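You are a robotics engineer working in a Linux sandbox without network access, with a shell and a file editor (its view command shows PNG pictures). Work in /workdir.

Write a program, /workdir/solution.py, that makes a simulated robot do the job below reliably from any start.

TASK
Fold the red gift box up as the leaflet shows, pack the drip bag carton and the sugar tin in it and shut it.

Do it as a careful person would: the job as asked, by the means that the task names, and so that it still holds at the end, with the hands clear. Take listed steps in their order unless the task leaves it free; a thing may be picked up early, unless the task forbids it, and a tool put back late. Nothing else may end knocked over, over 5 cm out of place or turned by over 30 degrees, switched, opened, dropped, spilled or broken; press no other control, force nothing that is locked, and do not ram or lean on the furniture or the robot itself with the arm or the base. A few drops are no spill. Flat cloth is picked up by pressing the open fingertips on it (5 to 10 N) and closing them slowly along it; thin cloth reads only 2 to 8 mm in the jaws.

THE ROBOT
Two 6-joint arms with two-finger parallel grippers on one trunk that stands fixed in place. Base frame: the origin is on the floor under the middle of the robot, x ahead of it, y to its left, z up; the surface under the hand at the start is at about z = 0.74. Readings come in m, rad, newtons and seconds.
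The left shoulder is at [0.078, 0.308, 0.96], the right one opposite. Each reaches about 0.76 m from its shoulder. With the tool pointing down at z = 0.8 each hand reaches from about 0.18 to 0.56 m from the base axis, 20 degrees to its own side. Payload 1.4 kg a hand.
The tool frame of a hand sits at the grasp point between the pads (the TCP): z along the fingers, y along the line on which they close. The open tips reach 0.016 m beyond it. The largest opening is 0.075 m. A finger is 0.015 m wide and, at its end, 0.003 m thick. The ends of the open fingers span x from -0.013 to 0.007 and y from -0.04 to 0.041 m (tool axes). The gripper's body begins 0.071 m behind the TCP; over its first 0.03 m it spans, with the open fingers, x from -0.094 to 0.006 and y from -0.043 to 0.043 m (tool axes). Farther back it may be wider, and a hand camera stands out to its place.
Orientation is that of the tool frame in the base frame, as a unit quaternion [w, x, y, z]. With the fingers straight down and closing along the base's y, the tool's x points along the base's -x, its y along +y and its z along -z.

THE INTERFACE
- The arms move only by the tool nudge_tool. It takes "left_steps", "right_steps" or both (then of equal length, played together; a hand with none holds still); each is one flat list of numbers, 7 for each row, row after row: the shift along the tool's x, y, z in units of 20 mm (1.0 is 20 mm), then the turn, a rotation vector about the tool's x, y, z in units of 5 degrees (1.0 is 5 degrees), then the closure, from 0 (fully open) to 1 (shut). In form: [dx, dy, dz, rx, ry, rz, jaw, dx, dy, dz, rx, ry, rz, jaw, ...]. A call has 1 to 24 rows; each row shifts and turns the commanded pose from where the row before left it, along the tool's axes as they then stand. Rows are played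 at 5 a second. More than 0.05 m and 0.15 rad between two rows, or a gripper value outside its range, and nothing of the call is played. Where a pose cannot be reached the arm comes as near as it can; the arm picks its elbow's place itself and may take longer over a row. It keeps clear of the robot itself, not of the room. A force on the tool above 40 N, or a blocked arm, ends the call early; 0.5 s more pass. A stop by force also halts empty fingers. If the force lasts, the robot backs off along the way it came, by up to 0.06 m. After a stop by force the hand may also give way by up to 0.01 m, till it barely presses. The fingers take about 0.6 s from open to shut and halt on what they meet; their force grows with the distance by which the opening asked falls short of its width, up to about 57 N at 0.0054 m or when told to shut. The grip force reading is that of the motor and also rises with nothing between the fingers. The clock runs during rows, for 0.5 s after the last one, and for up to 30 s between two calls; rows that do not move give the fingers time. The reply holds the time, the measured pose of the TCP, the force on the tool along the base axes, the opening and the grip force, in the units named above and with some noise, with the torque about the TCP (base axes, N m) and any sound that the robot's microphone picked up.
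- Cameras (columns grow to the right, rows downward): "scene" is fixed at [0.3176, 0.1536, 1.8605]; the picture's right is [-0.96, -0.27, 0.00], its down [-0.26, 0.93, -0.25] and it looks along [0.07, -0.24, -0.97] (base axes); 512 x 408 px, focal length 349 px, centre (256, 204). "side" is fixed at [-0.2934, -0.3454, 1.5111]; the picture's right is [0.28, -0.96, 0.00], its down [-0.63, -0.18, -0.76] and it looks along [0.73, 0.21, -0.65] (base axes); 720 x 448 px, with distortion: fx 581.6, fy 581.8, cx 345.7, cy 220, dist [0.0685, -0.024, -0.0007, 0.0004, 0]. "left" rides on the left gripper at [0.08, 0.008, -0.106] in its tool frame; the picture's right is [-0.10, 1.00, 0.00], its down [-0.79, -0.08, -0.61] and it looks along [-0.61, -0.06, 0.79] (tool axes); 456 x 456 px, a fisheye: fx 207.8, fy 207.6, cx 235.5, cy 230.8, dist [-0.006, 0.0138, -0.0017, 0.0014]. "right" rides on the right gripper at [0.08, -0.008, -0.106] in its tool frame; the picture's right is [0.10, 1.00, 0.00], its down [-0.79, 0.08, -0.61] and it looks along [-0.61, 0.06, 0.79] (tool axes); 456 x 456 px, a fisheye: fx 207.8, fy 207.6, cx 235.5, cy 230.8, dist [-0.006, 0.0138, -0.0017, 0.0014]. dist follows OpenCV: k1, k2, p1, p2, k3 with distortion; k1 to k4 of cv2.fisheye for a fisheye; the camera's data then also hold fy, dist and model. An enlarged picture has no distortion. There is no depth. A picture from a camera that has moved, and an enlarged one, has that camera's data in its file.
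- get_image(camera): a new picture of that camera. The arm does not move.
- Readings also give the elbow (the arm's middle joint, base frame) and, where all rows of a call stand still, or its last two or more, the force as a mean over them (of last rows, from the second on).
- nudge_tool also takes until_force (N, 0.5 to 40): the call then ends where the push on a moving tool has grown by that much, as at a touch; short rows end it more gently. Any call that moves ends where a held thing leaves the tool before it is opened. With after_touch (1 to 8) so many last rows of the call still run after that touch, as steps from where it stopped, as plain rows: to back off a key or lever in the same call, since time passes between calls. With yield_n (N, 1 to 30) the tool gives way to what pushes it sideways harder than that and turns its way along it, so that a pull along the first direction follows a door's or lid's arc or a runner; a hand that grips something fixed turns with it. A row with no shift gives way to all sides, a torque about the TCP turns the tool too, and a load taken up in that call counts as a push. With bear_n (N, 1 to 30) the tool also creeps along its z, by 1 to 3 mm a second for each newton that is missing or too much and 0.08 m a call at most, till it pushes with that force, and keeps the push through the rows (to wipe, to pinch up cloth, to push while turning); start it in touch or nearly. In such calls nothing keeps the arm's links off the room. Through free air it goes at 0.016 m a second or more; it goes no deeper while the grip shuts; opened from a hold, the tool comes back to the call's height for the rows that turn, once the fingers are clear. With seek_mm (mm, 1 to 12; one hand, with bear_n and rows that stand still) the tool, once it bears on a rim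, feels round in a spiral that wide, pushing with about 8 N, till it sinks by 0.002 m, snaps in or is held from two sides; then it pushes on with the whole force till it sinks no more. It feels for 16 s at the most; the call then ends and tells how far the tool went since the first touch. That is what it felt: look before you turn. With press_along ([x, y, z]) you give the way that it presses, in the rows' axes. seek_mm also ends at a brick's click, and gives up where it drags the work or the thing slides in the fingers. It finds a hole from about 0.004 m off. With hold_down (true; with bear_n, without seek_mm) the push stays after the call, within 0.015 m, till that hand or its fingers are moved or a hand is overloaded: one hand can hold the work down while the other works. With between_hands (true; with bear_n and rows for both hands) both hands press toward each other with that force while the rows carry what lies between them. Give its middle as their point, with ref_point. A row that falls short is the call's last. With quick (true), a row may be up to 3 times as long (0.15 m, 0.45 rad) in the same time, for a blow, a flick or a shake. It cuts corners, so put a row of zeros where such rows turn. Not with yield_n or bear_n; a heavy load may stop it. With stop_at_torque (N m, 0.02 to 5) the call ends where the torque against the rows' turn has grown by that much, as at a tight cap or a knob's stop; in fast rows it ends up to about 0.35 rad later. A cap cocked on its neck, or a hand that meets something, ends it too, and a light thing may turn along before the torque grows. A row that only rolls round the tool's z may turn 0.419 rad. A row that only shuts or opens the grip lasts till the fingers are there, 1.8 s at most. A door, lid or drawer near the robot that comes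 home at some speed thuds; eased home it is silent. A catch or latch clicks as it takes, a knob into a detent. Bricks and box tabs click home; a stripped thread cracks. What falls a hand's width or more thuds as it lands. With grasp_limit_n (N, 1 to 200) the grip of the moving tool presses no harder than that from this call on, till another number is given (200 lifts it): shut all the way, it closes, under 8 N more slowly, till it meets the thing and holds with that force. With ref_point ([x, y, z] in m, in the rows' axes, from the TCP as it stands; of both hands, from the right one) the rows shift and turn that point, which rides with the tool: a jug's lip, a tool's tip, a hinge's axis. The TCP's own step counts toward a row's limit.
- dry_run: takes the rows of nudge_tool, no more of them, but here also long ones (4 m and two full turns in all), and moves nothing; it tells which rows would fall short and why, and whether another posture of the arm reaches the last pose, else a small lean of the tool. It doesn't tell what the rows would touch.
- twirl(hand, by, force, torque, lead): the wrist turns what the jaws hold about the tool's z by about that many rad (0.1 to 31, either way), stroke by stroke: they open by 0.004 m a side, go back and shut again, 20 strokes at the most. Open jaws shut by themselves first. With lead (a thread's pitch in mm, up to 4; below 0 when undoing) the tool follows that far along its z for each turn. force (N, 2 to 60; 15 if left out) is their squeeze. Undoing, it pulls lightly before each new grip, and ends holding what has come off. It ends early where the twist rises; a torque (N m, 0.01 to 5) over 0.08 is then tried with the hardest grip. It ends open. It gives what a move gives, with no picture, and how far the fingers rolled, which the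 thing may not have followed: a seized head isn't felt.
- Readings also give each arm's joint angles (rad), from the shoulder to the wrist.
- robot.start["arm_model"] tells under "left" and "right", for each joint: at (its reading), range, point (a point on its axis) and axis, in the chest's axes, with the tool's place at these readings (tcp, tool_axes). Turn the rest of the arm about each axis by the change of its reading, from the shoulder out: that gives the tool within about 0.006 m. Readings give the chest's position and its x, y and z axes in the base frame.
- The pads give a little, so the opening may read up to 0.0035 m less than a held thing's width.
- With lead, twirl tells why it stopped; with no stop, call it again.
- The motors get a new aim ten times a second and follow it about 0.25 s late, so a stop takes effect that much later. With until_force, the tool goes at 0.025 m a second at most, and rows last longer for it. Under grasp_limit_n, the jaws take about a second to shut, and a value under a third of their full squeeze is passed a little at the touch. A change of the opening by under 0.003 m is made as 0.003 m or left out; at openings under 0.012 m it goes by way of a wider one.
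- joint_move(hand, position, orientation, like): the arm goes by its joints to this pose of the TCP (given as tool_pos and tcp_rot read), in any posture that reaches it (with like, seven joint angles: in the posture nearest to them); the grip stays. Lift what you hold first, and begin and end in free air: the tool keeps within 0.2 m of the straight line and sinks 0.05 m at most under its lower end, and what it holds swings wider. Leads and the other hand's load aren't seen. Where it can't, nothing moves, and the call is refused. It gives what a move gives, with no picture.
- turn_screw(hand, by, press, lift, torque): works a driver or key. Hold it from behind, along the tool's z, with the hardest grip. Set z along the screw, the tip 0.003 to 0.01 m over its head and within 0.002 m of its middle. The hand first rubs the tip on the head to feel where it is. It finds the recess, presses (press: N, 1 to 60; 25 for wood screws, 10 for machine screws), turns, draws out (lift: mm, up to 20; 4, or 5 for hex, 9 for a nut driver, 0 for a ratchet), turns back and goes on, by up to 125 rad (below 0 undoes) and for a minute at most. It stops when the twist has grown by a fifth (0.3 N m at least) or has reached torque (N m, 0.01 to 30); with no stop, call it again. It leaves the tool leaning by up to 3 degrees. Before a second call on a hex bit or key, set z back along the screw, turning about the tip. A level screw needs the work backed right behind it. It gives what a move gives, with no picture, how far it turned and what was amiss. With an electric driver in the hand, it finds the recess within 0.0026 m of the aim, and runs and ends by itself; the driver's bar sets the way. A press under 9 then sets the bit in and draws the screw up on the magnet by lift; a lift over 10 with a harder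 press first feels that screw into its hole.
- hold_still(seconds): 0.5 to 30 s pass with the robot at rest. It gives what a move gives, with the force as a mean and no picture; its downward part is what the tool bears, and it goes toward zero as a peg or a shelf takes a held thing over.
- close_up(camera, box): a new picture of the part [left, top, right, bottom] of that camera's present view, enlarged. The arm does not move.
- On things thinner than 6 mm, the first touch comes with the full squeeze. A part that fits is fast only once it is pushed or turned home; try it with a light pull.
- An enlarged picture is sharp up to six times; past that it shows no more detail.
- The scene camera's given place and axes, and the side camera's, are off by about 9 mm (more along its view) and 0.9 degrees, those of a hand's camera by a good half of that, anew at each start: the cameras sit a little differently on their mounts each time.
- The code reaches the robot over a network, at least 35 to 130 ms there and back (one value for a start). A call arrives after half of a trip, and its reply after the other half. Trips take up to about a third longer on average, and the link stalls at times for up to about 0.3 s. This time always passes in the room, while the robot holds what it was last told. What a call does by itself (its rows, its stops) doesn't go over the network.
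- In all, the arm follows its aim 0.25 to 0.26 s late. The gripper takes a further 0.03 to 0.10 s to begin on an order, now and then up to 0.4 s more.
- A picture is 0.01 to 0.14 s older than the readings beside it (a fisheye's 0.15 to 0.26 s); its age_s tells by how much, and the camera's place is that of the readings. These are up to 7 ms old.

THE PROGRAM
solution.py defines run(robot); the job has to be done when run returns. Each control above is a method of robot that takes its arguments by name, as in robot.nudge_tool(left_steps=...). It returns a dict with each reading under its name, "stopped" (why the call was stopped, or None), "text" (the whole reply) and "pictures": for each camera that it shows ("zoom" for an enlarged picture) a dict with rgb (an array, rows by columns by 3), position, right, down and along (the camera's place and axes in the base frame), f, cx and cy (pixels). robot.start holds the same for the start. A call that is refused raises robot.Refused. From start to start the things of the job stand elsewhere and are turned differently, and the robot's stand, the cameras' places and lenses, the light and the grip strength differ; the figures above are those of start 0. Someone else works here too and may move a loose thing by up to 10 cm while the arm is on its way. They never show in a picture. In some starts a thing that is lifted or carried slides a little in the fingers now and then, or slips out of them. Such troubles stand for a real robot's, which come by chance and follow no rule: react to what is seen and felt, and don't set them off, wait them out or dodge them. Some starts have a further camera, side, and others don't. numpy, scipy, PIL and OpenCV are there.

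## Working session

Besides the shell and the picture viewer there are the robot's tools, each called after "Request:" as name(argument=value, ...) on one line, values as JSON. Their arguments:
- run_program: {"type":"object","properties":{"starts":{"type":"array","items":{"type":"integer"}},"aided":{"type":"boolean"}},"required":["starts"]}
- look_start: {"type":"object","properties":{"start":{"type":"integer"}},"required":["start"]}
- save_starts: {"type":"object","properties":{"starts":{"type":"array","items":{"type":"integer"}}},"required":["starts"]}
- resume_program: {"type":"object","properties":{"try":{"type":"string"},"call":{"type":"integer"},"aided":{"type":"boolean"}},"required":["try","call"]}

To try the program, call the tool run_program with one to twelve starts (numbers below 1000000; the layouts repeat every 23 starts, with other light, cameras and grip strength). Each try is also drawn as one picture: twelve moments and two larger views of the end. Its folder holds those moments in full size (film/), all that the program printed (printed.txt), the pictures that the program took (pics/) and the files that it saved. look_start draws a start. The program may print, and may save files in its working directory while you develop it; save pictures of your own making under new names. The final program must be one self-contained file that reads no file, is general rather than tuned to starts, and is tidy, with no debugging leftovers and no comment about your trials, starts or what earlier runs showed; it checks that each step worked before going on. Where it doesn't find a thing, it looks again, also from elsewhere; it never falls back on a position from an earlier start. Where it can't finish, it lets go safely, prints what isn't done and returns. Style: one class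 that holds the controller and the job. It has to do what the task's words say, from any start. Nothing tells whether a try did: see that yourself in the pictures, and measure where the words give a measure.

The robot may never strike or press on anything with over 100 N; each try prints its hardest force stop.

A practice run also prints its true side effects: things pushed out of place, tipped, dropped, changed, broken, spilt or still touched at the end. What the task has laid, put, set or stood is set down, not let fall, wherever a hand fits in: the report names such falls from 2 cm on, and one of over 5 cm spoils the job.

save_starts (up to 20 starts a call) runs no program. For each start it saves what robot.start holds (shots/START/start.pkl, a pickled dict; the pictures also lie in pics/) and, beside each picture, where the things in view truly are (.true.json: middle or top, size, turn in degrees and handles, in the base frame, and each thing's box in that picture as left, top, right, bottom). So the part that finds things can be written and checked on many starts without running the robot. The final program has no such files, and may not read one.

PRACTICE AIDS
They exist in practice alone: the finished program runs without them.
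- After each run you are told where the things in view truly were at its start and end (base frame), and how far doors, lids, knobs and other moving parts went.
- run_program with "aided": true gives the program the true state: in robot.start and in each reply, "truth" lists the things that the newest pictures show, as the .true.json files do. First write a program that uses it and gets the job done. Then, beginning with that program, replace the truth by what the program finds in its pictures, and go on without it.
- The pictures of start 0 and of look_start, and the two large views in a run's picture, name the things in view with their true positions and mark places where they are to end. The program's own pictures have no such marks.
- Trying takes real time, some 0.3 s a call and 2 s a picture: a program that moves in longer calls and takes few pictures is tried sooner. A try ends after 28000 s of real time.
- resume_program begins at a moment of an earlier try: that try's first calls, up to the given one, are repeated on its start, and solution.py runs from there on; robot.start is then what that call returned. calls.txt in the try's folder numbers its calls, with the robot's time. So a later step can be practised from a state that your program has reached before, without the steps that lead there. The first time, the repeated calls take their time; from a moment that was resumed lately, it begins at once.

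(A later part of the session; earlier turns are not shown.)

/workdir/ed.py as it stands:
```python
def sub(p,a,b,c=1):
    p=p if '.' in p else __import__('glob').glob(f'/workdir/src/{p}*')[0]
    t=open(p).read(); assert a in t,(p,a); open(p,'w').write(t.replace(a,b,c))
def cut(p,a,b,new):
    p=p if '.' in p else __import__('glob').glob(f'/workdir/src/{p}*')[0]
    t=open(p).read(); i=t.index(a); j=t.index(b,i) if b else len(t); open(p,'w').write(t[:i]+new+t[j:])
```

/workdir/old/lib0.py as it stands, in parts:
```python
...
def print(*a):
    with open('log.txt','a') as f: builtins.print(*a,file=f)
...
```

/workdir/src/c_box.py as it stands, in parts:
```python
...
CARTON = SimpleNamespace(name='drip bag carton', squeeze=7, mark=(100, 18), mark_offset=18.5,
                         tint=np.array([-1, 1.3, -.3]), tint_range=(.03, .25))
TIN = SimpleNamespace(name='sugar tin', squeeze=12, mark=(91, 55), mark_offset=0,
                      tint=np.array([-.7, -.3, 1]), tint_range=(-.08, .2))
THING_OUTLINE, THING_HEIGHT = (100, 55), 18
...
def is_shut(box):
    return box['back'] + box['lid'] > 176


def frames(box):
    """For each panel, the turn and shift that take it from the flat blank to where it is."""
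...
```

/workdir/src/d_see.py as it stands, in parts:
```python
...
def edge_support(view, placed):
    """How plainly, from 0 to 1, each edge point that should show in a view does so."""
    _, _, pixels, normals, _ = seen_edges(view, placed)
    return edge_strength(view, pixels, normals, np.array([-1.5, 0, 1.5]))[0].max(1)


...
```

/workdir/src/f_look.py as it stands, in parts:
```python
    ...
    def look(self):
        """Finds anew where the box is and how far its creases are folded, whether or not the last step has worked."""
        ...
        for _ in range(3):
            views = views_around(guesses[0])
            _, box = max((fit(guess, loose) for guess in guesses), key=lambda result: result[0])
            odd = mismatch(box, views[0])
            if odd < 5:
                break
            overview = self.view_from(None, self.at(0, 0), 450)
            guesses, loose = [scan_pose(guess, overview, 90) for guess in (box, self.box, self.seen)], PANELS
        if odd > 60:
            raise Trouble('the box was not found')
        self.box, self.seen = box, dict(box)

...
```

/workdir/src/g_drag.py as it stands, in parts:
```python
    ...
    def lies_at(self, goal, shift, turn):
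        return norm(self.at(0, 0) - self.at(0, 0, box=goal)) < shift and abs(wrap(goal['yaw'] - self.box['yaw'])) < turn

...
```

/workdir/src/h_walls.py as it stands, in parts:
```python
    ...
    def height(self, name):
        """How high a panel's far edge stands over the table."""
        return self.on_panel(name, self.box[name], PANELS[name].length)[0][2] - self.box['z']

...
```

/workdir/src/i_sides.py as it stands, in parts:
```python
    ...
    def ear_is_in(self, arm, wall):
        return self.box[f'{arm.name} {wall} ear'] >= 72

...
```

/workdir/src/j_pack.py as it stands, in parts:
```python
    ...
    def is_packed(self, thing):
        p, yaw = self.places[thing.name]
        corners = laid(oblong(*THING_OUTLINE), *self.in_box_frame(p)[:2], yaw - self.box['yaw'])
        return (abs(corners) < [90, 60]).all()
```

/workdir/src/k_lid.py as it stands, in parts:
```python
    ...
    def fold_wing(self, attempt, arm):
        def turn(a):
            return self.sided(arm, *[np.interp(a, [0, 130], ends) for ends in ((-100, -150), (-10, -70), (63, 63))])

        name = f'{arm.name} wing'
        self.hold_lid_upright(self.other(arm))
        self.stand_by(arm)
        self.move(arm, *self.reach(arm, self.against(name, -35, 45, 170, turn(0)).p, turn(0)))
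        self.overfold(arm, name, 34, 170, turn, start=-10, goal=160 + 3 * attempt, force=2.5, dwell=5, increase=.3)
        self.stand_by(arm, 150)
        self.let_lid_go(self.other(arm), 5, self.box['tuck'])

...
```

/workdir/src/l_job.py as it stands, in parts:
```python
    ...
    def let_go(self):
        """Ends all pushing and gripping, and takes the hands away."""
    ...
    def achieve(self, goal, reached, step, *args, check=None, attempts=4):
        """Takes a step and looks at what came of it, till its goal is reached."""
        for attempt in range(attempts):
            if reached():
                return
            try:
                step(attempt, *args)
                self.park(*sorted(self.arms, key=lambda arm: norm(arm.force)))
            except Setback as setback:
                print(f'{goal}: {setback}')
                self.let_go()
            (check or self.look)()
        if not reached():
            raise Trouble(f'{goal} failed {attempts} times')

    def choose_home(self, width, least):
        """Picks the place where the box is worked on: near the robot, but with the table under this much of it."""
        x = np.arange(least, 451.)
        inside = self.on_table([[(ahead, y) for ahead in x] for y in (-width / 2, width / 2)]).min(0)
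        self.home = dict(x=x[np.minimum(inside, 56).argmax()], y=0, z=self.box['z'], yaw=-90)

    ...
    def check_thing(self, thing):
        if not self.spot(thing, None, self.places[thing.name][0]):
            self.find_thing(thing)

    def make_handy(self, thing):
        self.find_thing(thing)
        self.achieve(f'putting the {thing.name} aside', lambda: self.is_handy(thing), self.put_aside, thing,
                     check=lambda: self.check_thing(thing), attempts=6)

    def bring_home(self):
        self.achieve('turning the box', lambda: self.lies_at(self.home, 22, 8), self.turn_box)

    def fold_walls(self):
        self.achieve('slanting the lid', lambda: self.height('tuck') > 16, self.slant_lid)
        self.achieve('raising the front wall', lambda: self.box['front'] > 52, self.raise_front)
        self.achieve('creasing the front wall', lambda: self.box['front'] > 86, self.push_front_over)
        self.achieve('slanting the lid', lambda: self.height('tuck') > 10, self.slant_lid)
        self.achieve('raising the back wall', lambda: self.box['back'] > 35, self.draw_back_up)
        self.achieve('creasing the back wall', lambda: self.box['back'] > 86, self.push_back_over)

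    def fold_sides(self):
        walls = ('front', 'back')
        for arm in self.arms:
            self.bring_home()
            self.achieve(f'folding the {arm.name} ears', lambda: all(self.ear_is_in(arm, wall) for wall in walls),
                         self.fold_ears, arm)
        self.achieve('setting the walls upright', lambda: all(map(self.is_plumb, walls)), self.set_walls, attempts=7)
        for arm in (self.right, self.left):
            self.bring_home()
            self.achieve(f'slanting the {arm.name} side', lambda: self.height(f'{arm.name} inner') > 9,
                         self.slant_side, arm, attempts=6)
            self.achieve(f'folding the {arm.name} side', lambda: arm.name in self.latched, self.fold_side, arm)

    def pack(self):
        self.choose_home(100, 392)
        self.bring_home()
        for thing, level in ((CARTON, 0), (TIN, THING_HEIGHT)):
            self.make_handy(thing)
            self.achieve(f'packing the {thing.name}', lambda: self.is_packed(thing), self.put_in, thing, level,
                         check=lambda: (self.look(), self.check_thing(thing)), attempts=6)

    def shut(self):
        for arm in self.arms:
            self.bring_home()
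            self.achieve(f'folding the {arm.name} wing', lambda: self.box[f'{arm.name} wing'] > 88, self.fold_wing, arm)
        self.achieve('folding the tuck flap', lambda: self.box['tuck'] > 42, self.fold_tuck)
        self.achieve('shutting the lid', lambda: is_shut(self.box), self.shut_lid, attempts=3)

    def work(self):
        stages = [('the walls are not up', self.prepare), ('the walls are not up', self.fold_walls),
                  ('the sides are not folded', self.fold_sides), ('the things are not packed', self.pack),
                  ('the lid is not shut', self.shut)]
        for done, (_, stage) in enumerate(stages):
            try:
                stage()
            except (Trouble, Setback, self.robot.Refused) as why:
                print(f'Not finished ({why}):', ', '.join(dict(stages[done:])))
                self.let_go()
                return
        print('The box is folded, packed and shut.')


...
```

```bash
cd /workdir && python - <<'E'
from ed import *
sub('f_','''        if odd > 60:
''','''        if odd > 60 and edge_support(views[0], frames(box)).mean() < .55:
''')
sub('l_','''                print(f'{goal}: {setback}')
                self.let_go()''','''                print(f'{goal}: {setback}')
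                if "robot's body" in str(setback):
                    self.home['x'] = max(self.home['x'], min(self.box['x'] + 14, 440))
                self.let_go()''')
cut('l_','    def bring_home(self):','    def fold_walls','''    def is_home(self):
        return self.lies_at(self.home, 22, 8) and self.box['x'] > self.home['x'] - 10

    def bring_home(self):
        self.achieve('turning the box', self.is_home, self.turn_box)

    def realign(self):
        self.look()
        self.bring_home()

''')
cut('l_','    def fold_sides(self):','    def work(self)','''    def fold_sides(self):
        walls = ('front', 'back')
        self.bring_home()
        for arm in self.arms:
            self.achieve(f'folding the {arm.name} ears', lambda: all(self.ear_is_in(arm, wall) for wall in walls),
                         self.fold_ears, arm, check=self.realign)
        self.achieve('setting the walls upright', lambda: all(map(self.is_plumb, walls)), self.set_walls,
                     check=self.realign, attempts=7)
        for arm in (self.right, self.left):
            self.bring_home()
            self.achieve(f'slanting the {arm.name} side', lambda: self.height(f'{arm.name} inner') > 9,
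                         self.slant_side, arm, check=self.realign, attempts=6)
            self.achieve(f'folding the {arm.name} side', lambda: arm.name in self.latched, self.fold_side, arm,
                         attempts=6)

    def pack(self):
        self.choose_home(100, 405)
        self.bring_home()
        for thing, level in ((CARTON, 0), (TIN, THING_HEIGHT)):
            self.make_handy(thing)
            self.achieve(f'packing the {thing.name}', lambda: self.is_packed(thing), self.put_in, thing, level,
                         check=lambda: (self.realign(), self.check_thing(thing)), attempts=6)

    def shut(self):
        for arm in self.arms:
            self.achieve(f'folding the {arm.name} wing', lambda: self.box[f'{arm.name} wing'] > 88, self.fold_wing, arm,
                         check=self.realign, attempts=6)
        self.achieve('folding the tuck flap', lambda: self.box['tuck'] > 42, self.fold_tuck)
        self.achieve('shutting the lid', lambda: is_shut(self.box), self.shut_lid)

''')
sub('k_','goal=160 + 3 * attempt','goal=161 + 2 * attempt')
E
./mk - < main.tmp
```

```text
(no output)
```

Request:
run_program(starts=[92,94,95,96,98,99,100,101,105,106,110,113], aided=true)

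```text
start 92: the program ran to its end; ended at 1128 s after 437 calls; force stops 0; side effects: none; picture: runs/092_start92/film.png
truly, at the start (base frame, m): red gift box middle [0.478, -0.076, 0.745], turned -97.0 degrees; drip bag carton middle [0.609, 0.228, 0.752], turned 20.0 degrees; red gift box inside top [0.482, -0.077, 0.746], turned -97.0 degrees; sugar tin middle [0.293, -0.398, 0.752], turned -60.0 degrees; red gift box right front ear middle [0.382, -0.179, 0.745], turned to -0.0 degrees (shut 90.0, open 0.0); red gift box right inner wall middle [0.454, -0.263, 0.745], turned to 0.0 degrees (shut 90.0, open 0.0); red gift box right wall top middle [0.458, -0.231, 0.745], turned to 0.0 degrees (shut 90.0, open 0.0); red gift box right outer wall middle [0.462, -0.198, 0.745], turned to -0.0 degrees (shut 90.0, open 0.0); red gift box front wall middle [0.396, -0.066, 0.745], turned to 0.0 degrees (shut 90.0, open 0.0); red gift box right back ear middle [0.545, -0.2, 0.745], turned to 0.0 degrees (shut 90.0, open 0.0); red gift box back wall middle [0.561, -0.087, 0.745], turned to -0.0 degrees (shut 90.0, open 0.0); red gift box right lid wing middle [0.629, -0.2, 0.745], turned to 0.0 degrees (shut 90.0, open 0.0); leaflet middle [0.64, -0.488, 0.876], turned -119.0 degrees; red gift box left front ear middle [0.411, 0.047, 0.745], turned to -0.0 degrees (shut 90.0, open 0.0); red gift box lid middle [0.642, -0.098, 0.745], turned to -0.0 degrees (shut 90.0, open 0.0); red gift box left outer wall middle [0.494, 0.046, 0.745], turned to -0.0 degrees (shut 90.0, open 0.0)
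truly, at the end (base frame, m): red gift box middle [0.411, -0.004, 0.745], turned -90.0 degrees; drip bag carton middle [0.528, 0.354, 0.752], turned 20.0 degrees; red gift box inside top [0.415, -0.004, 0.746], turned -90.0 degrees; sugar tin middle [0.293, -0.398, 0.752], turned -60.0 degrees; red gift box right inner wall middle [0.409, -0.192, 0.745], turned to -0.0 degrees (shut 90.0, open 0.0); red gift box left inner wall middle [0.412, 0.184, 0.746], turned to -0.0 degrees (shut 90.0, open 0.0); leaflet middle [0.64, -0.488, 0.876], turned -119.0 degrees; red gift box right wall top middle [0.409, -0.16, 0.745], turned to 0.1 degrees (shut 90.0, open 0.0); red gift box left wall top middle [0.412, 0.152, 0.745], turned to 0.1 degrees (shut 90.0, open 0.0); red gift box right lid wing middle [0.474, -0.106, 0.856], turned to 27.2 degrees (shut 90.0, open 0.0); red gift box left lid wing middle [0.485, 0.099, 0.852], turned to 0.0 degrees (shut 90.0, open 0.0); red gift box right outer wall middle [0.41, -0.127, 0.745], turned to 0.0 degrees (shut 90.0, open 0.0); red gift box left outer wall middle [0.412, 0.119, 0.745], turned to 0.4 degrees (shut 90.0, open 0.0); red gift box right front ear middle [0.379, -0.093, 0.774], turned to 92.8 degrees (shut 90.0, open 0.0); red gift box left front ear middle [0.38, 0.086, 0.774], turned to 89.2 degrees (shut 90.0, open 0.0); red gift box right back ear middle [0.439, -0.095, 0.772], turned to 89.0 degrees (shut 90.0, open 0.0)
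truly, parts that move: red gift box right front ear turns from 90 (shut) to 0 (open) degrees: -0 at the start, -27.9 to 158.7 on the way, 92.8 at the end; red gift box right inner wall turns from 90 (shut) to 0 (open) degrees: 0 at the start, 0 to 0 on the way, -0 at the end; red gift box right wall top turns from 90 (shut) to 0 (open) degrees: 0 at the start, 0 to 0.2 on the way, 0.1 at the end; red gift box right outer wall turns from 90 (shut) to 0 (open) degrees: -0 at the start, -0.3 to 0.8 on the way, 0 at the end; red gift box front wall turns from 90 (shut) to 0 (open) degrees: 0 at the start, 0 to 146.8 on the way, 87.7 at the end; red gift box right back ear turns from 90 (shut) to 0 (open) degrees: 0 at the start, -75.5 to 152.1 on the way, 89 at the end; red gift box back wall turns from 90 (shut) to 0 (open) degrees: -0 at the start, -0.1 to 160.2 on the way, 92.5 at the end; red gift box right lid wing turns from 90 (shut) to 0 (open) degrees: 0 at the start, -0.2 to 31 on the way, 27.2 at the end
Not finished (setting the walls upright failed 7 times): the sides are not folded, the things are not packed, the lid is not shut

start 94: the program ran to its end; ended at 1744 s after 665 calls; force stops 0; side effects: none; picture: runs/092_start94/film.png
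truly, at the start (base frame, m): red gift box middle [0.315, 0.004, 0.738], turned -73.0 degrees; drip bag carton middle [0.353, 0.331, 0.745], turned -40.0 degrees; red gift box inside top [0.318, 0.005, 0.739], turned -73.0 degrees; sugar tin middle [0.501, -0.225, 0.745], turned -54.0 degrees; red gift box left inner wall middle [0.258, 0.183, 0.738], turned to 0.0 degrees (shut 90.0, open 0.0); red gift box left wall top middle [0.268, 0.152, 0.738], turned to 0.0 degrees (shut 90.0, open 0.0); red gift box left outer wall middle [0.278, 0.121, 0.738], turned to -0.0 degrees (shut 90.0, open 0.0); red gift box left back ear middle [0.359, 0.137, 0.738], turned to 0.0 degrees (shut 90.0, open 0.0); red gift box left front ear middle [0.202, 0.088, 0.738], turned to -0.0 degrees (shut 90.0, open 0.0); red gift box left lid wing middle [0.442, 0.152, 0.738], turned to 0.0 degrees (shut 90.0, open 0.0); red gift box back wall middle [0.394, 0.029, 0.738], turned to -0.0 degrees (shut 90.0, open 0.0); red gift box front wall middle [0.235, -0.021, 0.738], turned to 0.0 degrees (shut 90.0, open 0.0); red gift box lid middle [0.472, 0.053, 0.738], turned to -0.0 degrees (shut 90.0, open 0.0); red gift box right inner wall middle [0.371, -0.176, 0.738], turned to 0.0 degrees (shut 90.0, open 0.0); red gift box tuck flap middle [0.547, 0.077, 0.738], turned to -0.0 degrees (shut 90.0, open 0.0); red gift box right back ear middle [0.427, -0.08, 0.738], turned to 0.0 degrees (shut 90.0, open 0.0)
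truly, at the end (base frame, m): red gift box middle [0.41, 0.006, 0.738], turned -88.0 degrees; drip bag carton middle [0.408, 0.001, 0.748], turned -88.0 degrees; red gift box inside top [0.414, 0.006, 0.739], turned -88.0 degrees; sugar tin middle [0.409, 0.007, 0.766], turned 91.0 degrees; red gift box right wall top middle [0.413, -0.084, 0.797], turned to 93.4 degrees (shut 90.0, open 0.0); red gift box left wall top middle [0.407, 0.096, 0.797], turned to 93.6 degrees (shut 90.0, open 0.0); red gift box right front ear middle [0.382, -0.085, 0.766], turned to 89.5 degrees (shut 90.0, open 0.0); red gift box right outer wall middle [0.413, -0.088, 0.768], turned to 89.5 degrees (shut 90.0, open 0.0); red gift box left front ear middle [0.377, 0.095, 0.766], turned to 89.5 degrees (shut 90.0, open 0.0); red gift box left outer wall middle [0.407, 0.099, 0.768], turned to 89.5 degrees (shut 90.0, open 0.0); red gift box right inner wall middle [0.413, -0.081, 0.768], turned to 85.9 degrees (shut 90.0, open 0.0); red gift box left inner wall middle [0.408, 0.092, 0.767], turned to 85.7 degrees (shut 90.0, open 0.0); red gift box right lid wing middle [0.413, -0.074, 0.773], turned to 95.4 degrees (shut 90.0, open 0.0); red gift box left lid wing middle [0.409, 0.086, 0.773], turned to 93.7 degrees (shut 90.0, open 0.0); red gift box right back ear middle [0.442, -0.084, 0.766], turned to 89.5 degrees (shut 90.0, open 0.0); red gift box left back ear middle [0.437, 0.097, 0.766], turned to 89.5 degrees (shut 90.0, open 0.0)
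truly, parts that move: red gift box left inner wall turns from 90 (shut) to 0 (open) degrees: 0 at the start, 0 to 105.7 on the way, 85.7 at the end; red gift box left wall top turns from 90 (shut) to 0 (open) degrees: 0 at the start, 0 to 98.1 on the way, 93.6 at the end; red gift box left outer wall turns from 90 (shut) to 0 (open) degrees: -0 at the start, -0.1 to 90.4 on the way, 89.5 at the end; red gift box left back ear turns from 90 (shut) to 0 (open) degrees: 0 at the start, -76.2 to 157.3 on the way, 89.5 at the end; red gift box left front ear turns from 90 (shut) to 0 (open) degrees: -0 at the start, -29.2 to 152.3 on the way, 89.5 at the end; red gift box left lid wing turns from 90 (shut) to 0 (open) degrees: 0 at the start, 0 to 160.1 on the way, 93.7 at the end; red gift box back wall turns from 90 (shut) to 0 (open) degrees: -0 at the start, -2.9 to 160.3 on the way, 91.2 at the end; red gift box front wall turns from 90 (shut) to 0 (open) degrees: 0 at the start, 0 to 147.3 on the way, 89.2 at the end
packing the sugar tin: the sugar tin has moved
The box is folded, packed and shut.

start 95: the program ran to its end; ended at 1786 s after 688 calls; force stops 1, the hardest at 40 N; side effects: none; picture: runs/092_start95/film.png
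truly, at the start (base frame, m): red gift box middle [0.42, 0.067, 0.747], turned -150.0 degrees; drip bag carton middle [0.504, 0.302, 0.754], turned -64.0 degrees; red gift box inside top [0.422, 0.063, 0.748], turned -150.0 degrees; sugar tin middle [0.289, -0.351, 0.754], turned 56.0 degrees; red gift box right front ear middle [0.281, 0.082, 0.747], turned to -0.0 degrees (shut 90.0, open 0.0); red gift box front wall middle [0.379, 0.139, 0.747], turned to 0.0 degrees (shut 90.0, open 0.0); red gift box right back ear middle [0.362, -0.061, 0.747], turned to 0.0 degrees (shut 90.0, open 0.0); red gift box right lid wing middle [0.412, -0.129, 0.747], turned to 0.0 degrees (shut 90.0, open 0.0); red gift box right inner wall middle [0.256, -0.026, 0.747], turned to 0.0 degrees (shut 90.0, open 0.0); red gift box right outer wall middle [0.313, 0.006, 0.747], turned to -0.0 degrees (shut 90.0, open 0.0); red gift box right wall top middle [0.284, -0.01, 0.747], turned to 0.0 degrees (shut 90.0, open 0.0); red gift box left front ear middle [0.478, 0.194, 0.747], turned to -0.0 degrees (shut 90.0, open 0.0); red gift box back wall middle [0.461, -0.006, 0.747], turned to -0.0 degrees (shut 90.0, open 0.0); red gift box lid middle [0.502, -0.077, 0.747], turned to -0.0 degrees (shut 90.0, open 0.0); red gift box left outer wall middle [0.527, 0.128, 0.747], turned to -0.0 degrees (shut 90.0, open 0.0); red gift box tuck flap middle [0.54, -0.145, 0.747], turned to -0.0 degrees (shut 90.0, open 0.0)
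truly, at the end (base frame, m): red gift box middle [0.4, -0.006, 0.747], turned -88.0 degrees; drip bag carton middle [0.501, 0.365, 0.754], turned -39.0 degrees; red gift box inside top [0.404, -0.006, 0.748], turned -88.0 degrees; sugar tin middle [0.382, -0.45, 0.754], turned 111.0 degrees; red gift box left inner wall middle [0.394, 0.182, 0.748], turned to -0.0 degrees (shut 90.0, open 0.0); red gift box left wall top middle [0.395, 0.15, 0.747], turned to -0.0 degrees (shut 90.0, open 0.0); red gift box right lid wing middle [0.49, -0.106, 0.848], turned to -0.4 degrees (shut 90.0, open 0.0); red gift box right wall top middle [0.403, -0.096, 0.805], turned to 93.7 degrees (shut 90.0, open 0.0); red gift box right front ear middle [0.372, -0.097, 0.775], turned to 89.5 degrees (shut 90.0, open 0.0); red gift box right outer wall middle [0.403, -0.099, 0.776], turned to 89.5 degrees (shut 90.0, open 0.0); red gift box left lid wing middle [0.483, 0.101, 0.848], turned to 0.1 degrees (shut 90.0, open 0.0); red gift box right inner wall middle [0.403, -0.092, 0.776], turned to 85.6 degrees (shut 90.0, open 0.0); red gift box right back ear middle [0.434, -0.095, 0.775], turned to 89.5 degrees (shut 90.0, open 0.0); red gift box left outer wall middle [0.396, 0.117, 0.747], turned to 0.7 degrees (shut 90.0, open 0.0); red gift box left front ear middle [0.366, 0.084, 0.775], turned to 88.9 degrees (shut 90.0, open 0.0); red gift box left back ear middle [0.428, 0.085, 0.775], turned to 89.4 degrees (shut 90.0, open 0.0)
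truly, parts that move: red gift box right front ear turns from 90 (shut) to 0 (open) degrees: -0 at the start, -31 to 162.6 on the way, 89.5 at the end; red gift box front wall turns from 90 (shut) to 0 (open) degrees: 0 at the start, 0 to 147.7 on the way, 88.6 at the end; red gift box right back ear turns from 90 (shut) to 0 (open) degrees: 0 at the start, -76 to 154.2 on the way, 89.5 at the end; red gift box right lid wing turns from 90 (shut) to 0 (open) degrees: 0 at the start, -0.5 to 0.1 on the way, -0.4 at the end; red gift box right inner wall turns from 90 (shut) to 0 (open) degrees: 0 at the start, 0 to 105.6 on the way, 85.6 at the end; red gift box right outer wall turns from 90 (shut) to 0 (open) degrees: -0 at the start, -0.1 to 90.4 on the way, 89.5 at the end; red gift box right wall top turns from 90 (shut) to 0 (open) degrees: 0 at the start, 0 to 98.3 on the way, 93.7 at the end; red gift box left front ear turns from 90 (shut) to 0 (open) degrees: -0 at the start, -31 to 152.9 on the way, 88.9 at the end
putting the sugar tin aside: the sugar tin is not in the fingers
folding the right side: stopped in row 1 (left hand): the force on the tool passed its limit at 40 N (the readings are from after the stop); the commanded pose is now the measured one
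folding the right side: the tabs did not click
folding the right side: the tabs did not click
folding the right side: the tabs did not click
folding the right side: the tabs did not click
folding the right side: the tabs did not click
Not finished (folding the right side failed 6 times): the sides are not folded, the things are not packed, the lid is not shut

start 96: the program ran to its end; ended at 1617 s after 618 calls; force stops 0; side effects: none; picture: runs/092_start96/film.png
truly, at the start (base frame, m): red gift box middle [0.344, 0.077, 0.744], turned -51.0 degrees; drip bag carton middle [0.375, 0.367, 0.752], turned -17.0 degrees; red gift box inside top [0.347, 0.08, 0.746], turned -51.0 degrees; sugar tin middle [0.5, -0.23, 0.752], turned -4.0 degrees; red gift box right front ear middle [0.353, -0.063, 0.744], turned to -0.0 degrees (shut 90.0, open 0.0); red gift box front wall middle [0.28, 0.024, 0.744], turned to 0.0 degrees (shut 90.0, open 0.0); red gift box right outer wall middle [0.422, -0.018, 0.744], turned to -0.0 degrees (shut 90.0, open 0.0); red gift box right wall top middle [0.443, -0.043, 0.744], turned to 0.0 degrees (shut 90.0, open 0.0); red gift box right inner wall middle [0.463, -0.068, 0.744], turned to 0.0 degrees (shut 90.0, open 0.0); red gift box right back ear middle [0.48, 0.041, 0.744], turned to 0.0 degrees (shut 90.0, open 0.0); red gift box left front ear middle [0.209, 0.113, 0.744], turned to -0.0 degrees (shut 90.0, open 0.0); red gift box back wall middle [0.409, 0.13, 0.744], turned to -0.0 degrees (shut 90.0, open 0.0); red gift box left outer wall middle [0.266, 0.172, 0.744], turned to -0.0 degrees (shut 90.0, open 0.0); red gift box right lid wing middle [0.538, 0.102, 0.744], turned to 0.0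 degrees (shut 90.0, open 0.0); red gift box left wall top middle [0.245, 0.198, 0.744], turned to 0.0 degrees (shut 90.0, open 0.0); red gift box left back ear middle [0.336, 0.217, 0.744], turned to 0.0 degrees (shut 90.0, open 0.0)
truly, at the end (base frame, m): red gift box middle [0.408, 0.007, 0.744], turned -90.0 degrees; drip bag carton middle [0.405, 0.009, 0.755], turned -89.0 degrees; red gift box inside top [0.412, 0.007, 0.746], turned -90.0 degrees; sugar tin middle [0.408, 0.008, 0.773], turned 90.0 degrees; red gift box left wall top middle [0.408, 0.097, 0.803], turned to 93.6 degrees (shut 90.0, open 0.0); red gift box right wall top middle [0.408, -0.083, 0.803], turned to 93.6 degrees (shut 90.0, open 0.0); red gift box left front ear middle [0.377, 0.097, 0.773], turned to 89.5 degrees (shut 90.0, open 0.0); red gift box right front ear middle [0.378, -0.083, 0.773], turned to 89.5 degrees (shut 90.0, open 0.0); red gift box left outer wall middle [0.408, 0.101, 0.774], turned to 89.5 degrees (shut 90.0, open 0.0); red gift box right outer wall middle [0.409, -0.086, 0.774], turned to 89.5 degrees (shut 90.0, open 0.0); red gift box left inner wall middle [0.408, 0.093, 0.774], turned to 85.7 degrees (shut 90.0, open 0.0); red gift box right inner wall middle [0.408, -0.079, 0.774], turned to 85.7 degrees (shut 90.0, open 0.0); red gift box left lid wing middle [0.409, 0.088, 0.78], turned to 92.0 degrees (shut 90.0, open 0.0); red gift box right lid wing middle [0.409, -0.074, 0.78], turned to 93.7 degrees (shut 90.0, open 0.0); red gift box left back ear middle [0.438, 0.097, 0.772], turned to 89.5 degrees (shut 90.0, open 0.0); red gift box right back ear middle [0.438, -0.083, 0.772], turned to 89.5 degrees (shut 90.0, open 0.0)
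truly, parts that move: red gift box right front ear turns from 90 (shut) to 0 (open) degrees: -0 at the start, -27.9 to 157.8 on the way, 89.5 at the end; red gift box front wall turns from 90 (shut) to 0 (open) degrees: 0 at the start, 0 to 146.7 on the way, 89.2 at the end; red gift box right outer wall turns from 90 (shut) to 0 (open) degrees: -0 at the start, -0.1 to 90.4 on the way, 89.5 at the end; red gift box right wall top turns from 90 (shut) to 0 (open) degrees: 0 at the start, 0 to 98.2 on the way, 93.6 at the end; red gift box right inner wall turns from 90 (shut) to 0 (open) degrees: 0 at the start, 0 to 108.6 on the way, 85.7 at the end; red gift box right back ear turns from 90 (shut) to 0 (open) degrees: 0 at the start, -75.2 to 151.6 on the way, 89.5 at the end; red gift box left front ear turns from 90 (shut) to 0 (open) degrees: -0 at the start, -27.9 to 153.6 on the way, 89.5 at the end; red gift box back wall turns from 90 (shut) to 0 (open) degrees: -0 at the start, -0.2 to 160 on the way, 91.2 at the end
The box is folded, packed and shut.

start 98: the program ran to its end; ended at 1718 s after 669 calls; force stops 0; side effects: none; picture: runs/092_start98/film.png
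truly, at the start (base frame, m): red gift box middle [0.525, -0.054, 0.732], turned 65.0 degrees; drip bag carton middle [0.443, 0.302, 0.739], turned 60.0 degrees; red gift box inside top [0.521, -0.052, 0.733], turned 65.0 degrees; sugar tin middle [0.522, -0.341, 0.739], turned 30.0 degrees; red gift box left inner wall middle [0.444, -0.224, 0.732], turned to 0.0 degrees (shut 90.0, open 0.0); red gift box left wall top middle [0.458, -0.195, 0.732], turned to 0.0 degrees (shut 90.0, open 0.0); red gift box right lid wing middle [0.419, 0.11, 0.732], turned to 0.0 degrees (shut 90.0, open 0.0)
truly, at the end (base frame, m): red gift box middle [0.412, -0.003, 0.732], turned -90.0 degrees; drip bag carton middle [0.41, -0.003, 0.742], turned -90.0 degrees; red gift box inside top [0.416, -0.003, 0.733], turned -90.0 degrees; sugar tin middle [0.411, 0.0, 0.76], turned 89.0 degrees; red gift box right wall top middle [0.411, -0.093, 0.79], turned to 92.8 degrees (shut 90.0, open 0.0); red gift box left wall top middle [0.413, 0.087, 0.79], turned to 93.6 degrees (shut 90.0, open 0.0); red gift box right front ear middle [0.381, -0.093, 0.76], turned to 89.5 degrees (shut 90.0, open 0.0); red gift box left front ear middle [0.382, 0.088, 0.76], turned to 89.5 degrees (shut 90.0, open 0.0); red gift box right outer wall middle [0.411, -0.096, 0.761], turned to 89.5 degrees (shut 90.0, open 0.0); red gift box left outer wall middle [0.413, 0.091, 0.761], turned to 89.5 degrees (shut 90.0, open 0.0); red gift box right inner wall middle [0.411, -0.089, 0.761], turned to 86.5 degrees (shut 90.0, open 0.0); red gift box left inner wall middle [0.413, 0.084, 0.761], turned to 85.7 degrees (shut 90.0, open 0.0); red gift box left lid wing middle [0.413, 0.078, 0.767],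 turned to 93.9 degrees (shut 90.0, open 0.0); red gift box right lid wing middle [0.412, -0.082, 0.767], turned to 96.5 degrees (shut 90.0, open 0.0); red gift box right back ear middle [0.441, -0.093, 0.759], turned to 89.5 degrees (shut 90.0, open 0.0); red gift box left back ear middle [0.442, 0.087, 0.759], turned to 89.5 degrees (shut 90.0, open 0.0)
truly, parts that move: red gift box left inner wall turns from 90 (shut) to 0 (open) degrees: 0 at the start, 0 to 106.6 on the way, 85.7 at the end; red gift box left wall top turns from 90 (shut) to 0 (open) degrees: 0 at the start, 0 to 98.5 on the way, 93.6 at the end; red gift box right lid wing turns from 90 (shut) to 0 (open) degrees: 0 at the start, -0.7 to 165 on the way, 96.5 at the end; red gift box right back ear turns from 90 (shut) to 0 (open) degrees: 0 at the start, -73.8 to 159.7 on the way, 89.5 at the end; red gift box back wall turns from 90 (shut) to 0 (open) degrees: -0 at the start, -0.1 to 159.6 on the way, 91.2 at the end; red gift box lid turns from 90 (shut) to 0 (open) degrees: -0 at the start, -65 to 91.3 on the way, 91.3 at the end; red gift box right outer wall turns from 90 (shut) to 0 (open) degrees: -0 at the start, -0.6 to 90.5 on the way, 89.5 at the end; red gift box tuck flap turns from 90 (shut) to 0 (open) degrees: -0 at the start, -4 to 127.5 on the way, 88.3 at the end
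folding the right side: the tabs did not click
The box is folded, packed and shut.

start 99: the program ran to its end; ended at 2225 s after 778 calls; force stops 1, the hardest at 40 N; side effects: none; picture: runs/092_start99/film.png
truly, at the start (base frame, m): red gift box middle [0.482, -0.034, 0.744], turned -168.0 degrees; drip bag carton middle [0.461, 0.22, 0.752], turned -179.0 degrees; red gift box inside top [0.483, -0.038, 0.746], turned -168.0 degrees; sugar tin middle [0.384, -0.451, 0.752], turned -155.0 degrees; red gift box right back ear middle [0.388, -0.138, 0.744], turned to 0.0 degrees (shut 90.0, open 0.0); red gift box right lid wing middle [0.415, -0.218, 0.744], turned to 0.0 degrees (shut 90.0, open 0.0); red gift box right wall top middle [0.329, -0.066, 0.744], turned to 0.0 degrees (shut 90.0, open 0.0); red gift box right inner wall middle [0.298, -0.073, 0.744], turned to 0.0 degrees (shut 90.0, open 0.0); red gift box right outer wall middle [0.361, -0.06, 0.744], turned to -0.0 degrees (shut 90.0, open 0.0); red gift box lid middle [0.516, -0.196, 0.744], turned to -0.0 degrees (shut 90.0, open 0.0); red gift box back wall middle [0.499, -0.116, 0.744], turned to -0.0 degrees (shut 90.0, open 0.0); red gift box tuck flap middle [0.532, -0.272, 0.744], turned to -0.0 degrees (shut 90.0, open 0.0); red gift box right front ear middle [0.354, 0.023, 0.744], turned to -0.0 degrees (shut 90.0, open 0.0); red gift box front wall middle [0.464, 0.047, 0.744], turned to 0.0 degrees (shut 90.0, open 0.0); red gift box left lid wing middle [0.618, -0.175, 0.744], turned to 0.0 degrees (shut 90.0, open 0.0); red gift box left back ear middle [0.61, -0.091, 0.744], turned to 0.0 degrees (shut 90.0, open 0.0)
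truly, at the end (base frame, m): red gift box middle [0.429, -0.013, 0.744], turned -86.0 degrees; drip bag carton middle [0.427, -0.012, 0.755], turned 94.0 degrees; red gift box inside top [0.433, -0.012, 0.746], turned -86.0 degrees; sugar tin middle [0.428, -0.009, 0.773], turned -86.0 degrees; red gift box right wall top middle [0.435, -0.103, 0.803], turned to 93.6 degrees (shut 90.0, open 0.0); red gift box right front ear middle [0.404, -0.105, 0.773], turned to 89.5 degrees (shut 90.0, open 0.0); red gift box right outer wall middle [0.435, -0.106, 0.774], turned to 89.5 degrees (shut 90.0, open 0.0); red gift box right inner wall middle [0.435, -0.099, 0.774], turned to 85.7 degrees (shut 90.0, open 0.0); red gift box left wall top middle [0.423, 0.077, 0.803], turned to 93.5 degrees (shut 90.0, open 0.0); red gift box right lid wing middle [0.435, -0.093, 0.78], turned to 93.8 degrees (shut 90.0, open 0.0); red gift box right back ear middle [0.464, -0.101, 0.772], turned to 89.5 degrees (shut 90.0, open 0.0); red gift box left front ear middle [0.392, 0.075, 0.773], turned to 89.5 degrees (shut 90.0, open 0.0); red gift box left outer wall middle [0.423, 0.081, 0.774], turned to 89.5 degrees (shut 90.0, open 0.0); red gift box left inner wall middle [0.423, 0.074, 0.774], turned to 85.8 degrees (shut 90.0, open 0.0); red gift box left lid wing middle [0.425, 0.066, 0.78], turned to 98.2 degrees (shut 90.0, open 0.0); red gift box left back ear middle [0.453, 0.079, 0.772], turned to 89.5 degrees (shut 90.0, open 0.0)
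truly, parts that move: red gift box right back ear turns from 90 (shut) to 0 (open) degrees: 0 at the start, -76.4 to 152.8 on the way, 89.5 at the end; red gift box right lid wing turns from 90 (shut) to 0 (open) degrees: 0 at the start, 0 to 160.2 on the way, 93.8 at the end; red gift box right wall top turns from 90 (shut) to 0 (open) degrees: 0 at the start, -1.2 to 97.7 on the way, 93.6 at the end; red gift box right inner wall turns from 90 (shut) to 0 (open) degrees: 0 at the start, 0 to 107.8 on the way, 85.7 at the end; red gift box right outer wall turns from 90 (shut) to 0 (open) degrees: -0 at the start, -0.1 to 90.4 on the way, 89.5 at the end; red gift box lid turns from 90 (shut) to 0 (open) degrees: -0 at the start, -64.9 to 91.3 on the way, 91.3 at the end; red gift box back wall turns from 90 (shut) to 0 (open) degrees: -0 at the start, -0.2 to 160.4 on the way, 91.2 at the end; red gift box tuck flap turns from 90 (shut) to 0 (open) degrees: -0 at the start, -4.8 to 116.3 on the way, 88.2 at the end
folding the left side: stopped in row 2 (right hand): the force on the tool passed its limit at 40 N (the readings are from after the stop); the commanded pose is now the measured one
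packing the drip bag carton: the drip bag carton is not in the fingers
The box is folded, packed and shut.

start 100: the program ran to its end; ended at 1684 s after 644 calls; force stops 0; side effects: none; picture: runs/092_start100/film.png
truly, at the start (base frame, m): red gift box middle [0.482, -0.076, 0.735], turned 70.0 degrees; drip bag carton middle [0.408, 0.232, 0.743], turned -128.0 degrees; red gift box inside top [0.478, -0.075, 0.737], turned 70.0 degrees; sugar tin middle [0.644, -0.37, 0.743], turned 164.0 degrees; red gift box tuck flap middle [0.253, 0.007, 0.735], turned to -0.0 degrees (shut 90.0, open 0.0); red gift box lid middle [0.326, -0.02, 0.735], turned to -0.0 degrees (shut 90.0, open 0.0); red gift box right lid wing middle [0.361, 0.078, 0.735], turned to 0.0 degrees (shut 90.0, open 0.0); red gift box left lid wing middle [0.291, -0.117, 0.735], turned to 0.0 degrees (shut 90.0, open 0.0); red gift box back wall middle [0.403, -0.048, 0.735], turned to -0.0 degrees (shut 90.0, open 0.0); red gift box right back ear middle [0.443, 0.059, 0.735], turned to 0.0 degrees (shut 90.0, open 0.0); red gift box left back ear middle [0.366, -0.155, 0.735], turned to 0.0 degrees (shut 90.0, open 0.0); red gift box right outer wall middle [0.524, 0.039, 0.735], turned to -0.0 degrees (shut 90.0, open 0.0); red gift box right wall top middle [0.535, 0.07, 0.735], turned to 0.0 degrees (shut 90.0, open 0.0); red gift box right inner wall middle [0.546, 0.101, 0.735], turned to 0.0 degrees (shut 90.0, open 0.0); red gift box left outer wall middle [0.44, -0.192, 0.735], turned to -0.0 degrees (shut 90.0, open 0.0); red gift box left inner wall middle [0.418, -0.253, 0.735], turned to 0.0 degrees (shut 90.0, open 0.0)
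truly, at the end (base frame, m): red gift box middle [0.411, 0.004, 0.735], turned -90.0 degrees; drip bag carton middle [0.411, 0.006, 0.746], turned 90.0 degrees; red gift box inside top [0.415, 0.004, 0.737], turned -90.0 degrees; sugar tin middle [0.408, 0.005, 0.764], turned -91.0 degrees; red gift box left wall top middle [0.411, 0.094, 0.794], turned to 92.8 degrees (shut 90.0, open 0.0); red gift box right wall top middle [0.411, -0.086, 0.794], turned to 93.6 degrees (shut 90.0, open 0.0); red gift box left front ear middle [0.38, 0.094, 0.764], turned to 89.5 degrees (shut 90.0, open 0.0); red gift box right front ear middle [0.38, -0.086, 0.764], turned to 89.5 degrees (shut 90.0, open 0.0); red gift box left outer wall middle [0.411, 0.097, 0.765], turned to 89.5 degrees (shut 90.0, open 0.0); red gift box right outer wall middle [0.411, -0.09, 0.765], turned to 89.5 degrees (shut 90.0, open 0.0); red gift box left inner wall middle [0.411, 0.09, 0.765], turned to 86.5 degrees (shut 90.0, open 0.0); red gift box right inner wall middle [0.411, -0.082, 0.765], turned to 85.7 degrees (shut 90.0, open 0.0); red gift box right lid wing middle [0.412, -0.077, 0.771], turned to 91.8 degrees (shut 90.0, open 0.0); red gift box left lid wing middle [0.412, 0.085, 0.771], turned to 93.4 degrees (shut 90.0, open 0.0); red gift box left back ear middle [0.441, 0.094, 0.763], turned to 89.5 degrees (shut 90.0, open 0.0); red gift box right back ear middle [0.441, -0.086, 0.763], turned to 89.5 degrees (shut 90.0, open 0.0)
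truly, parts that move: red gift box tuck flap turns from 90 (shut) to 0 (open) degrees: -0 at the start, -4.1 to 123.6 on the way, 88.3 at the end; red gift box lid turns from 90 (shut) to 0 (open) degrees: -0 at the start, -66 to 91.3 on the way, 91.3 at the end; red gift box right lid wing turns from 90 (shut) to 0 (open) degrees: 0 at the start, -0.8 to 156.9 on the way, 91.8 at the end; red gift box left lid wing turns from 90 (shut) to 0 (open) degrees: 0 at the start, 0 to 160.1 on the way, 93.4 at the end; red gift box back wall turns from 90 (shut) to 0 (open) degrees: -0 at the start, -0.2 to 160.3 on the way, 91.2 at the end; red gift box right back ear turns from 90 (shut) to 0 (open) degrees: 0 at the start, -76 to 152.3 on the way, 89.5 at the end; red gift box left back ear turns from 90 (shut) to 0 (open) degrees: 0 at the start, -76 to 151.7 on the way, 89.5 at the end; red gift box right outer wall turns from 90 (shut) to 0 (open) degrees: -0 at the start, -0.2 to 90.4 on the way, 89.5 at the end
putting the drip bag carton aside: the drip bag carton has moved
The box is folded, packed and shut.

start 101: the program ran to its end; ended at 1535 s after 608 calls; force stops 0; side effects: none; picture: runs/092_start101/film.png
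truly, at the start (base frame, m): red gift box middle [0.378, 0.034, 0.746], turned -80.0 degrees; drip bag carton middle [0.294, 0.412, 0.753], turned 19.0 degrees; red gift box inside top [0.382, 0.035, 0.747], turned -80.0 degrees; sugar tin middle [0.476, -0.268, 0.753], turned 172.0 degrees; red gift box right front ear middle [0.317, -0.092, 0.746], turned to -0.0 degrees (shut 90.0, open 0.0); red gift box left inner wall middle [0.344, 0.219, 0.746], turned to 0.0 degrees (shut 90.0, open 0.0); red gift box left wall top middle [0.35, 0.188, 0.746], turned to 0.0 degrees (shut 90.0, open 0.0); red gift box left outer wall middle [0.356, 0.155, 0.746], turned to -0.0 degrees (shut 90.0, open 0.0); red gift box right outer wall middle [0.4, -0.087, 0.746], turned to -0.0 degrees (shut 90.0, open 0.0); red gift box right wall top middle [0.406, -0.119, 0.746], turned to 0.0 degrees (shut 90.0, open 0.0); red gift box right inner wall middle [0.411, -0.151, 0.746], turned to 0.0 degrees (shut 90.0, open 0.0); red gift box left front ear middle [0.276, 0.131, 0.746], turned to -0.0 degrees (shut 90.0, open 0.0); red gift box left back ear middle [0.438, 0.161, 0.746], turned to 0.0 degrees (shut 90.0, open 0.0); red gift box front wall middle [0.296, 0.019, 0.746], turned to 0.0 degrees (shut 90.0, open 0.0); red gift box right back ear middle [0.479, -0.063, 0.746], turned to 0.0 degrees (shut 90.0, open 0.0); red gift box left lid wing middle [0.522, 0.166, 0.746], turned to 0.0 degrees (shut 90.0, open 0.0)
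truly, at the end (base frame, m): red gift box middle [0.415, 0.002, 0.746], turned -90.0 degrees; drip bag carton middle [0.414, -0.002, 0.756], turned -90.0 degrees; red gift box inside top [0.419, 0.002, 0.747], turned -90.0 degrees; sugar tin middle [0.417, 0.002, 0.774], turned -90.0 degrees; red gift box left wall top middle [0.415, 0.092, 0.804], turned to 93.6 degrees (shut 90.0, open 0.0); red gift box right wall top middle [0.416, -0.089, 0.804], turned to 93.6 degrees (shut 90.0, open 0.0); red gift box left front ear middle [0.384, 0.092, 0.774], turned to 89.5 degrees (shut 90.0, open 0.0); red gift box left outer wall middle [0.415, 0.095, 0.775], turned to 89.5 degrees (shut 90.0, open 0.0); red gift box right front ear middle [0.385, -0.089, 0.774], turned to 89.5 degrees (shut 90.0, open 0.0); red gift box right outer wall middle [0.416, -0.092, 0.775], turned to 89.5 degrees (shut 90.0, open 0.0); red gift box left inner wall middle [0.415, 0.088, 0.775], turned to 85.7 degrees (shut 90.0, open 0.0); red gift box right inner wall middle [0.416, -0.085, 0.775], turned to 85.7 degrees (shut 90.0, open 0.0); red gift box left lid wing middle [0.416, 0.081, 0.781], turned to 96.1 degrees (shut 90.0, open 0.0); red gift box right lid wing middle [0.416, -0.08, 0.781], turned to 92.4 degrees (shut 90.0, open 0.0); red gift box left back ear middle [0.444, 0.092, 0.773], turned to 89.5 degrees (shut 90.0, open 0.0); red gift box right back ear middle [0.445, -0.088, 0.773], turned to 89.5 degrees (shut 90.0, open 0.0)
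truly, parts that move: red gift box right front ear turns from 90 (shut) to 0 (open) degrees: -0 at the start, -29.5 to 153.9 on the way, 89.5 at the end; red gift box left inner wall turns from 90 (shut) to 0 (open) degrees: 0 at the start, 0 to 106.9 on the way, 85.7 at the end; red gift box left wall top turns from 90 (shut) to 0 (open) degrees: 0 at the start, 0 to 98.7 on the way, 93.6 at the end; red gift box left outer wall turns from 90 (shut) to 0 (open) degrees: -0 at the start, -0.2 to 90.5 on the way, 89.5 at the end; red gift box right outer wall turns from 90 (shut) to 0 (open) degrees: -0 at the start, -0.2 to 90.4 on the way, 89.5 at the end; red gift box right wall top turns from 90 (shut) to 0 (open) degrees: 0 at the start, 0 to 98.3 on the way, 93.6 at the end; red gift box right inner wall turns from 90 (shut) to 0 (open) degrees: 0 at the start, 0 to 107.2 on the way, 85.7 at the end; red gift box left front ear turns from 90 (shut) to 0 (open) degrees: -0 at the start, -29.5 to 154.3 on the way, 89.5 at the end
The box is folded, packed and shut.

start 105: the program ran to its end; ended at 1707 s after 660 calls; force stops 0; side effects: none; picture: runs/092_start105/film.png
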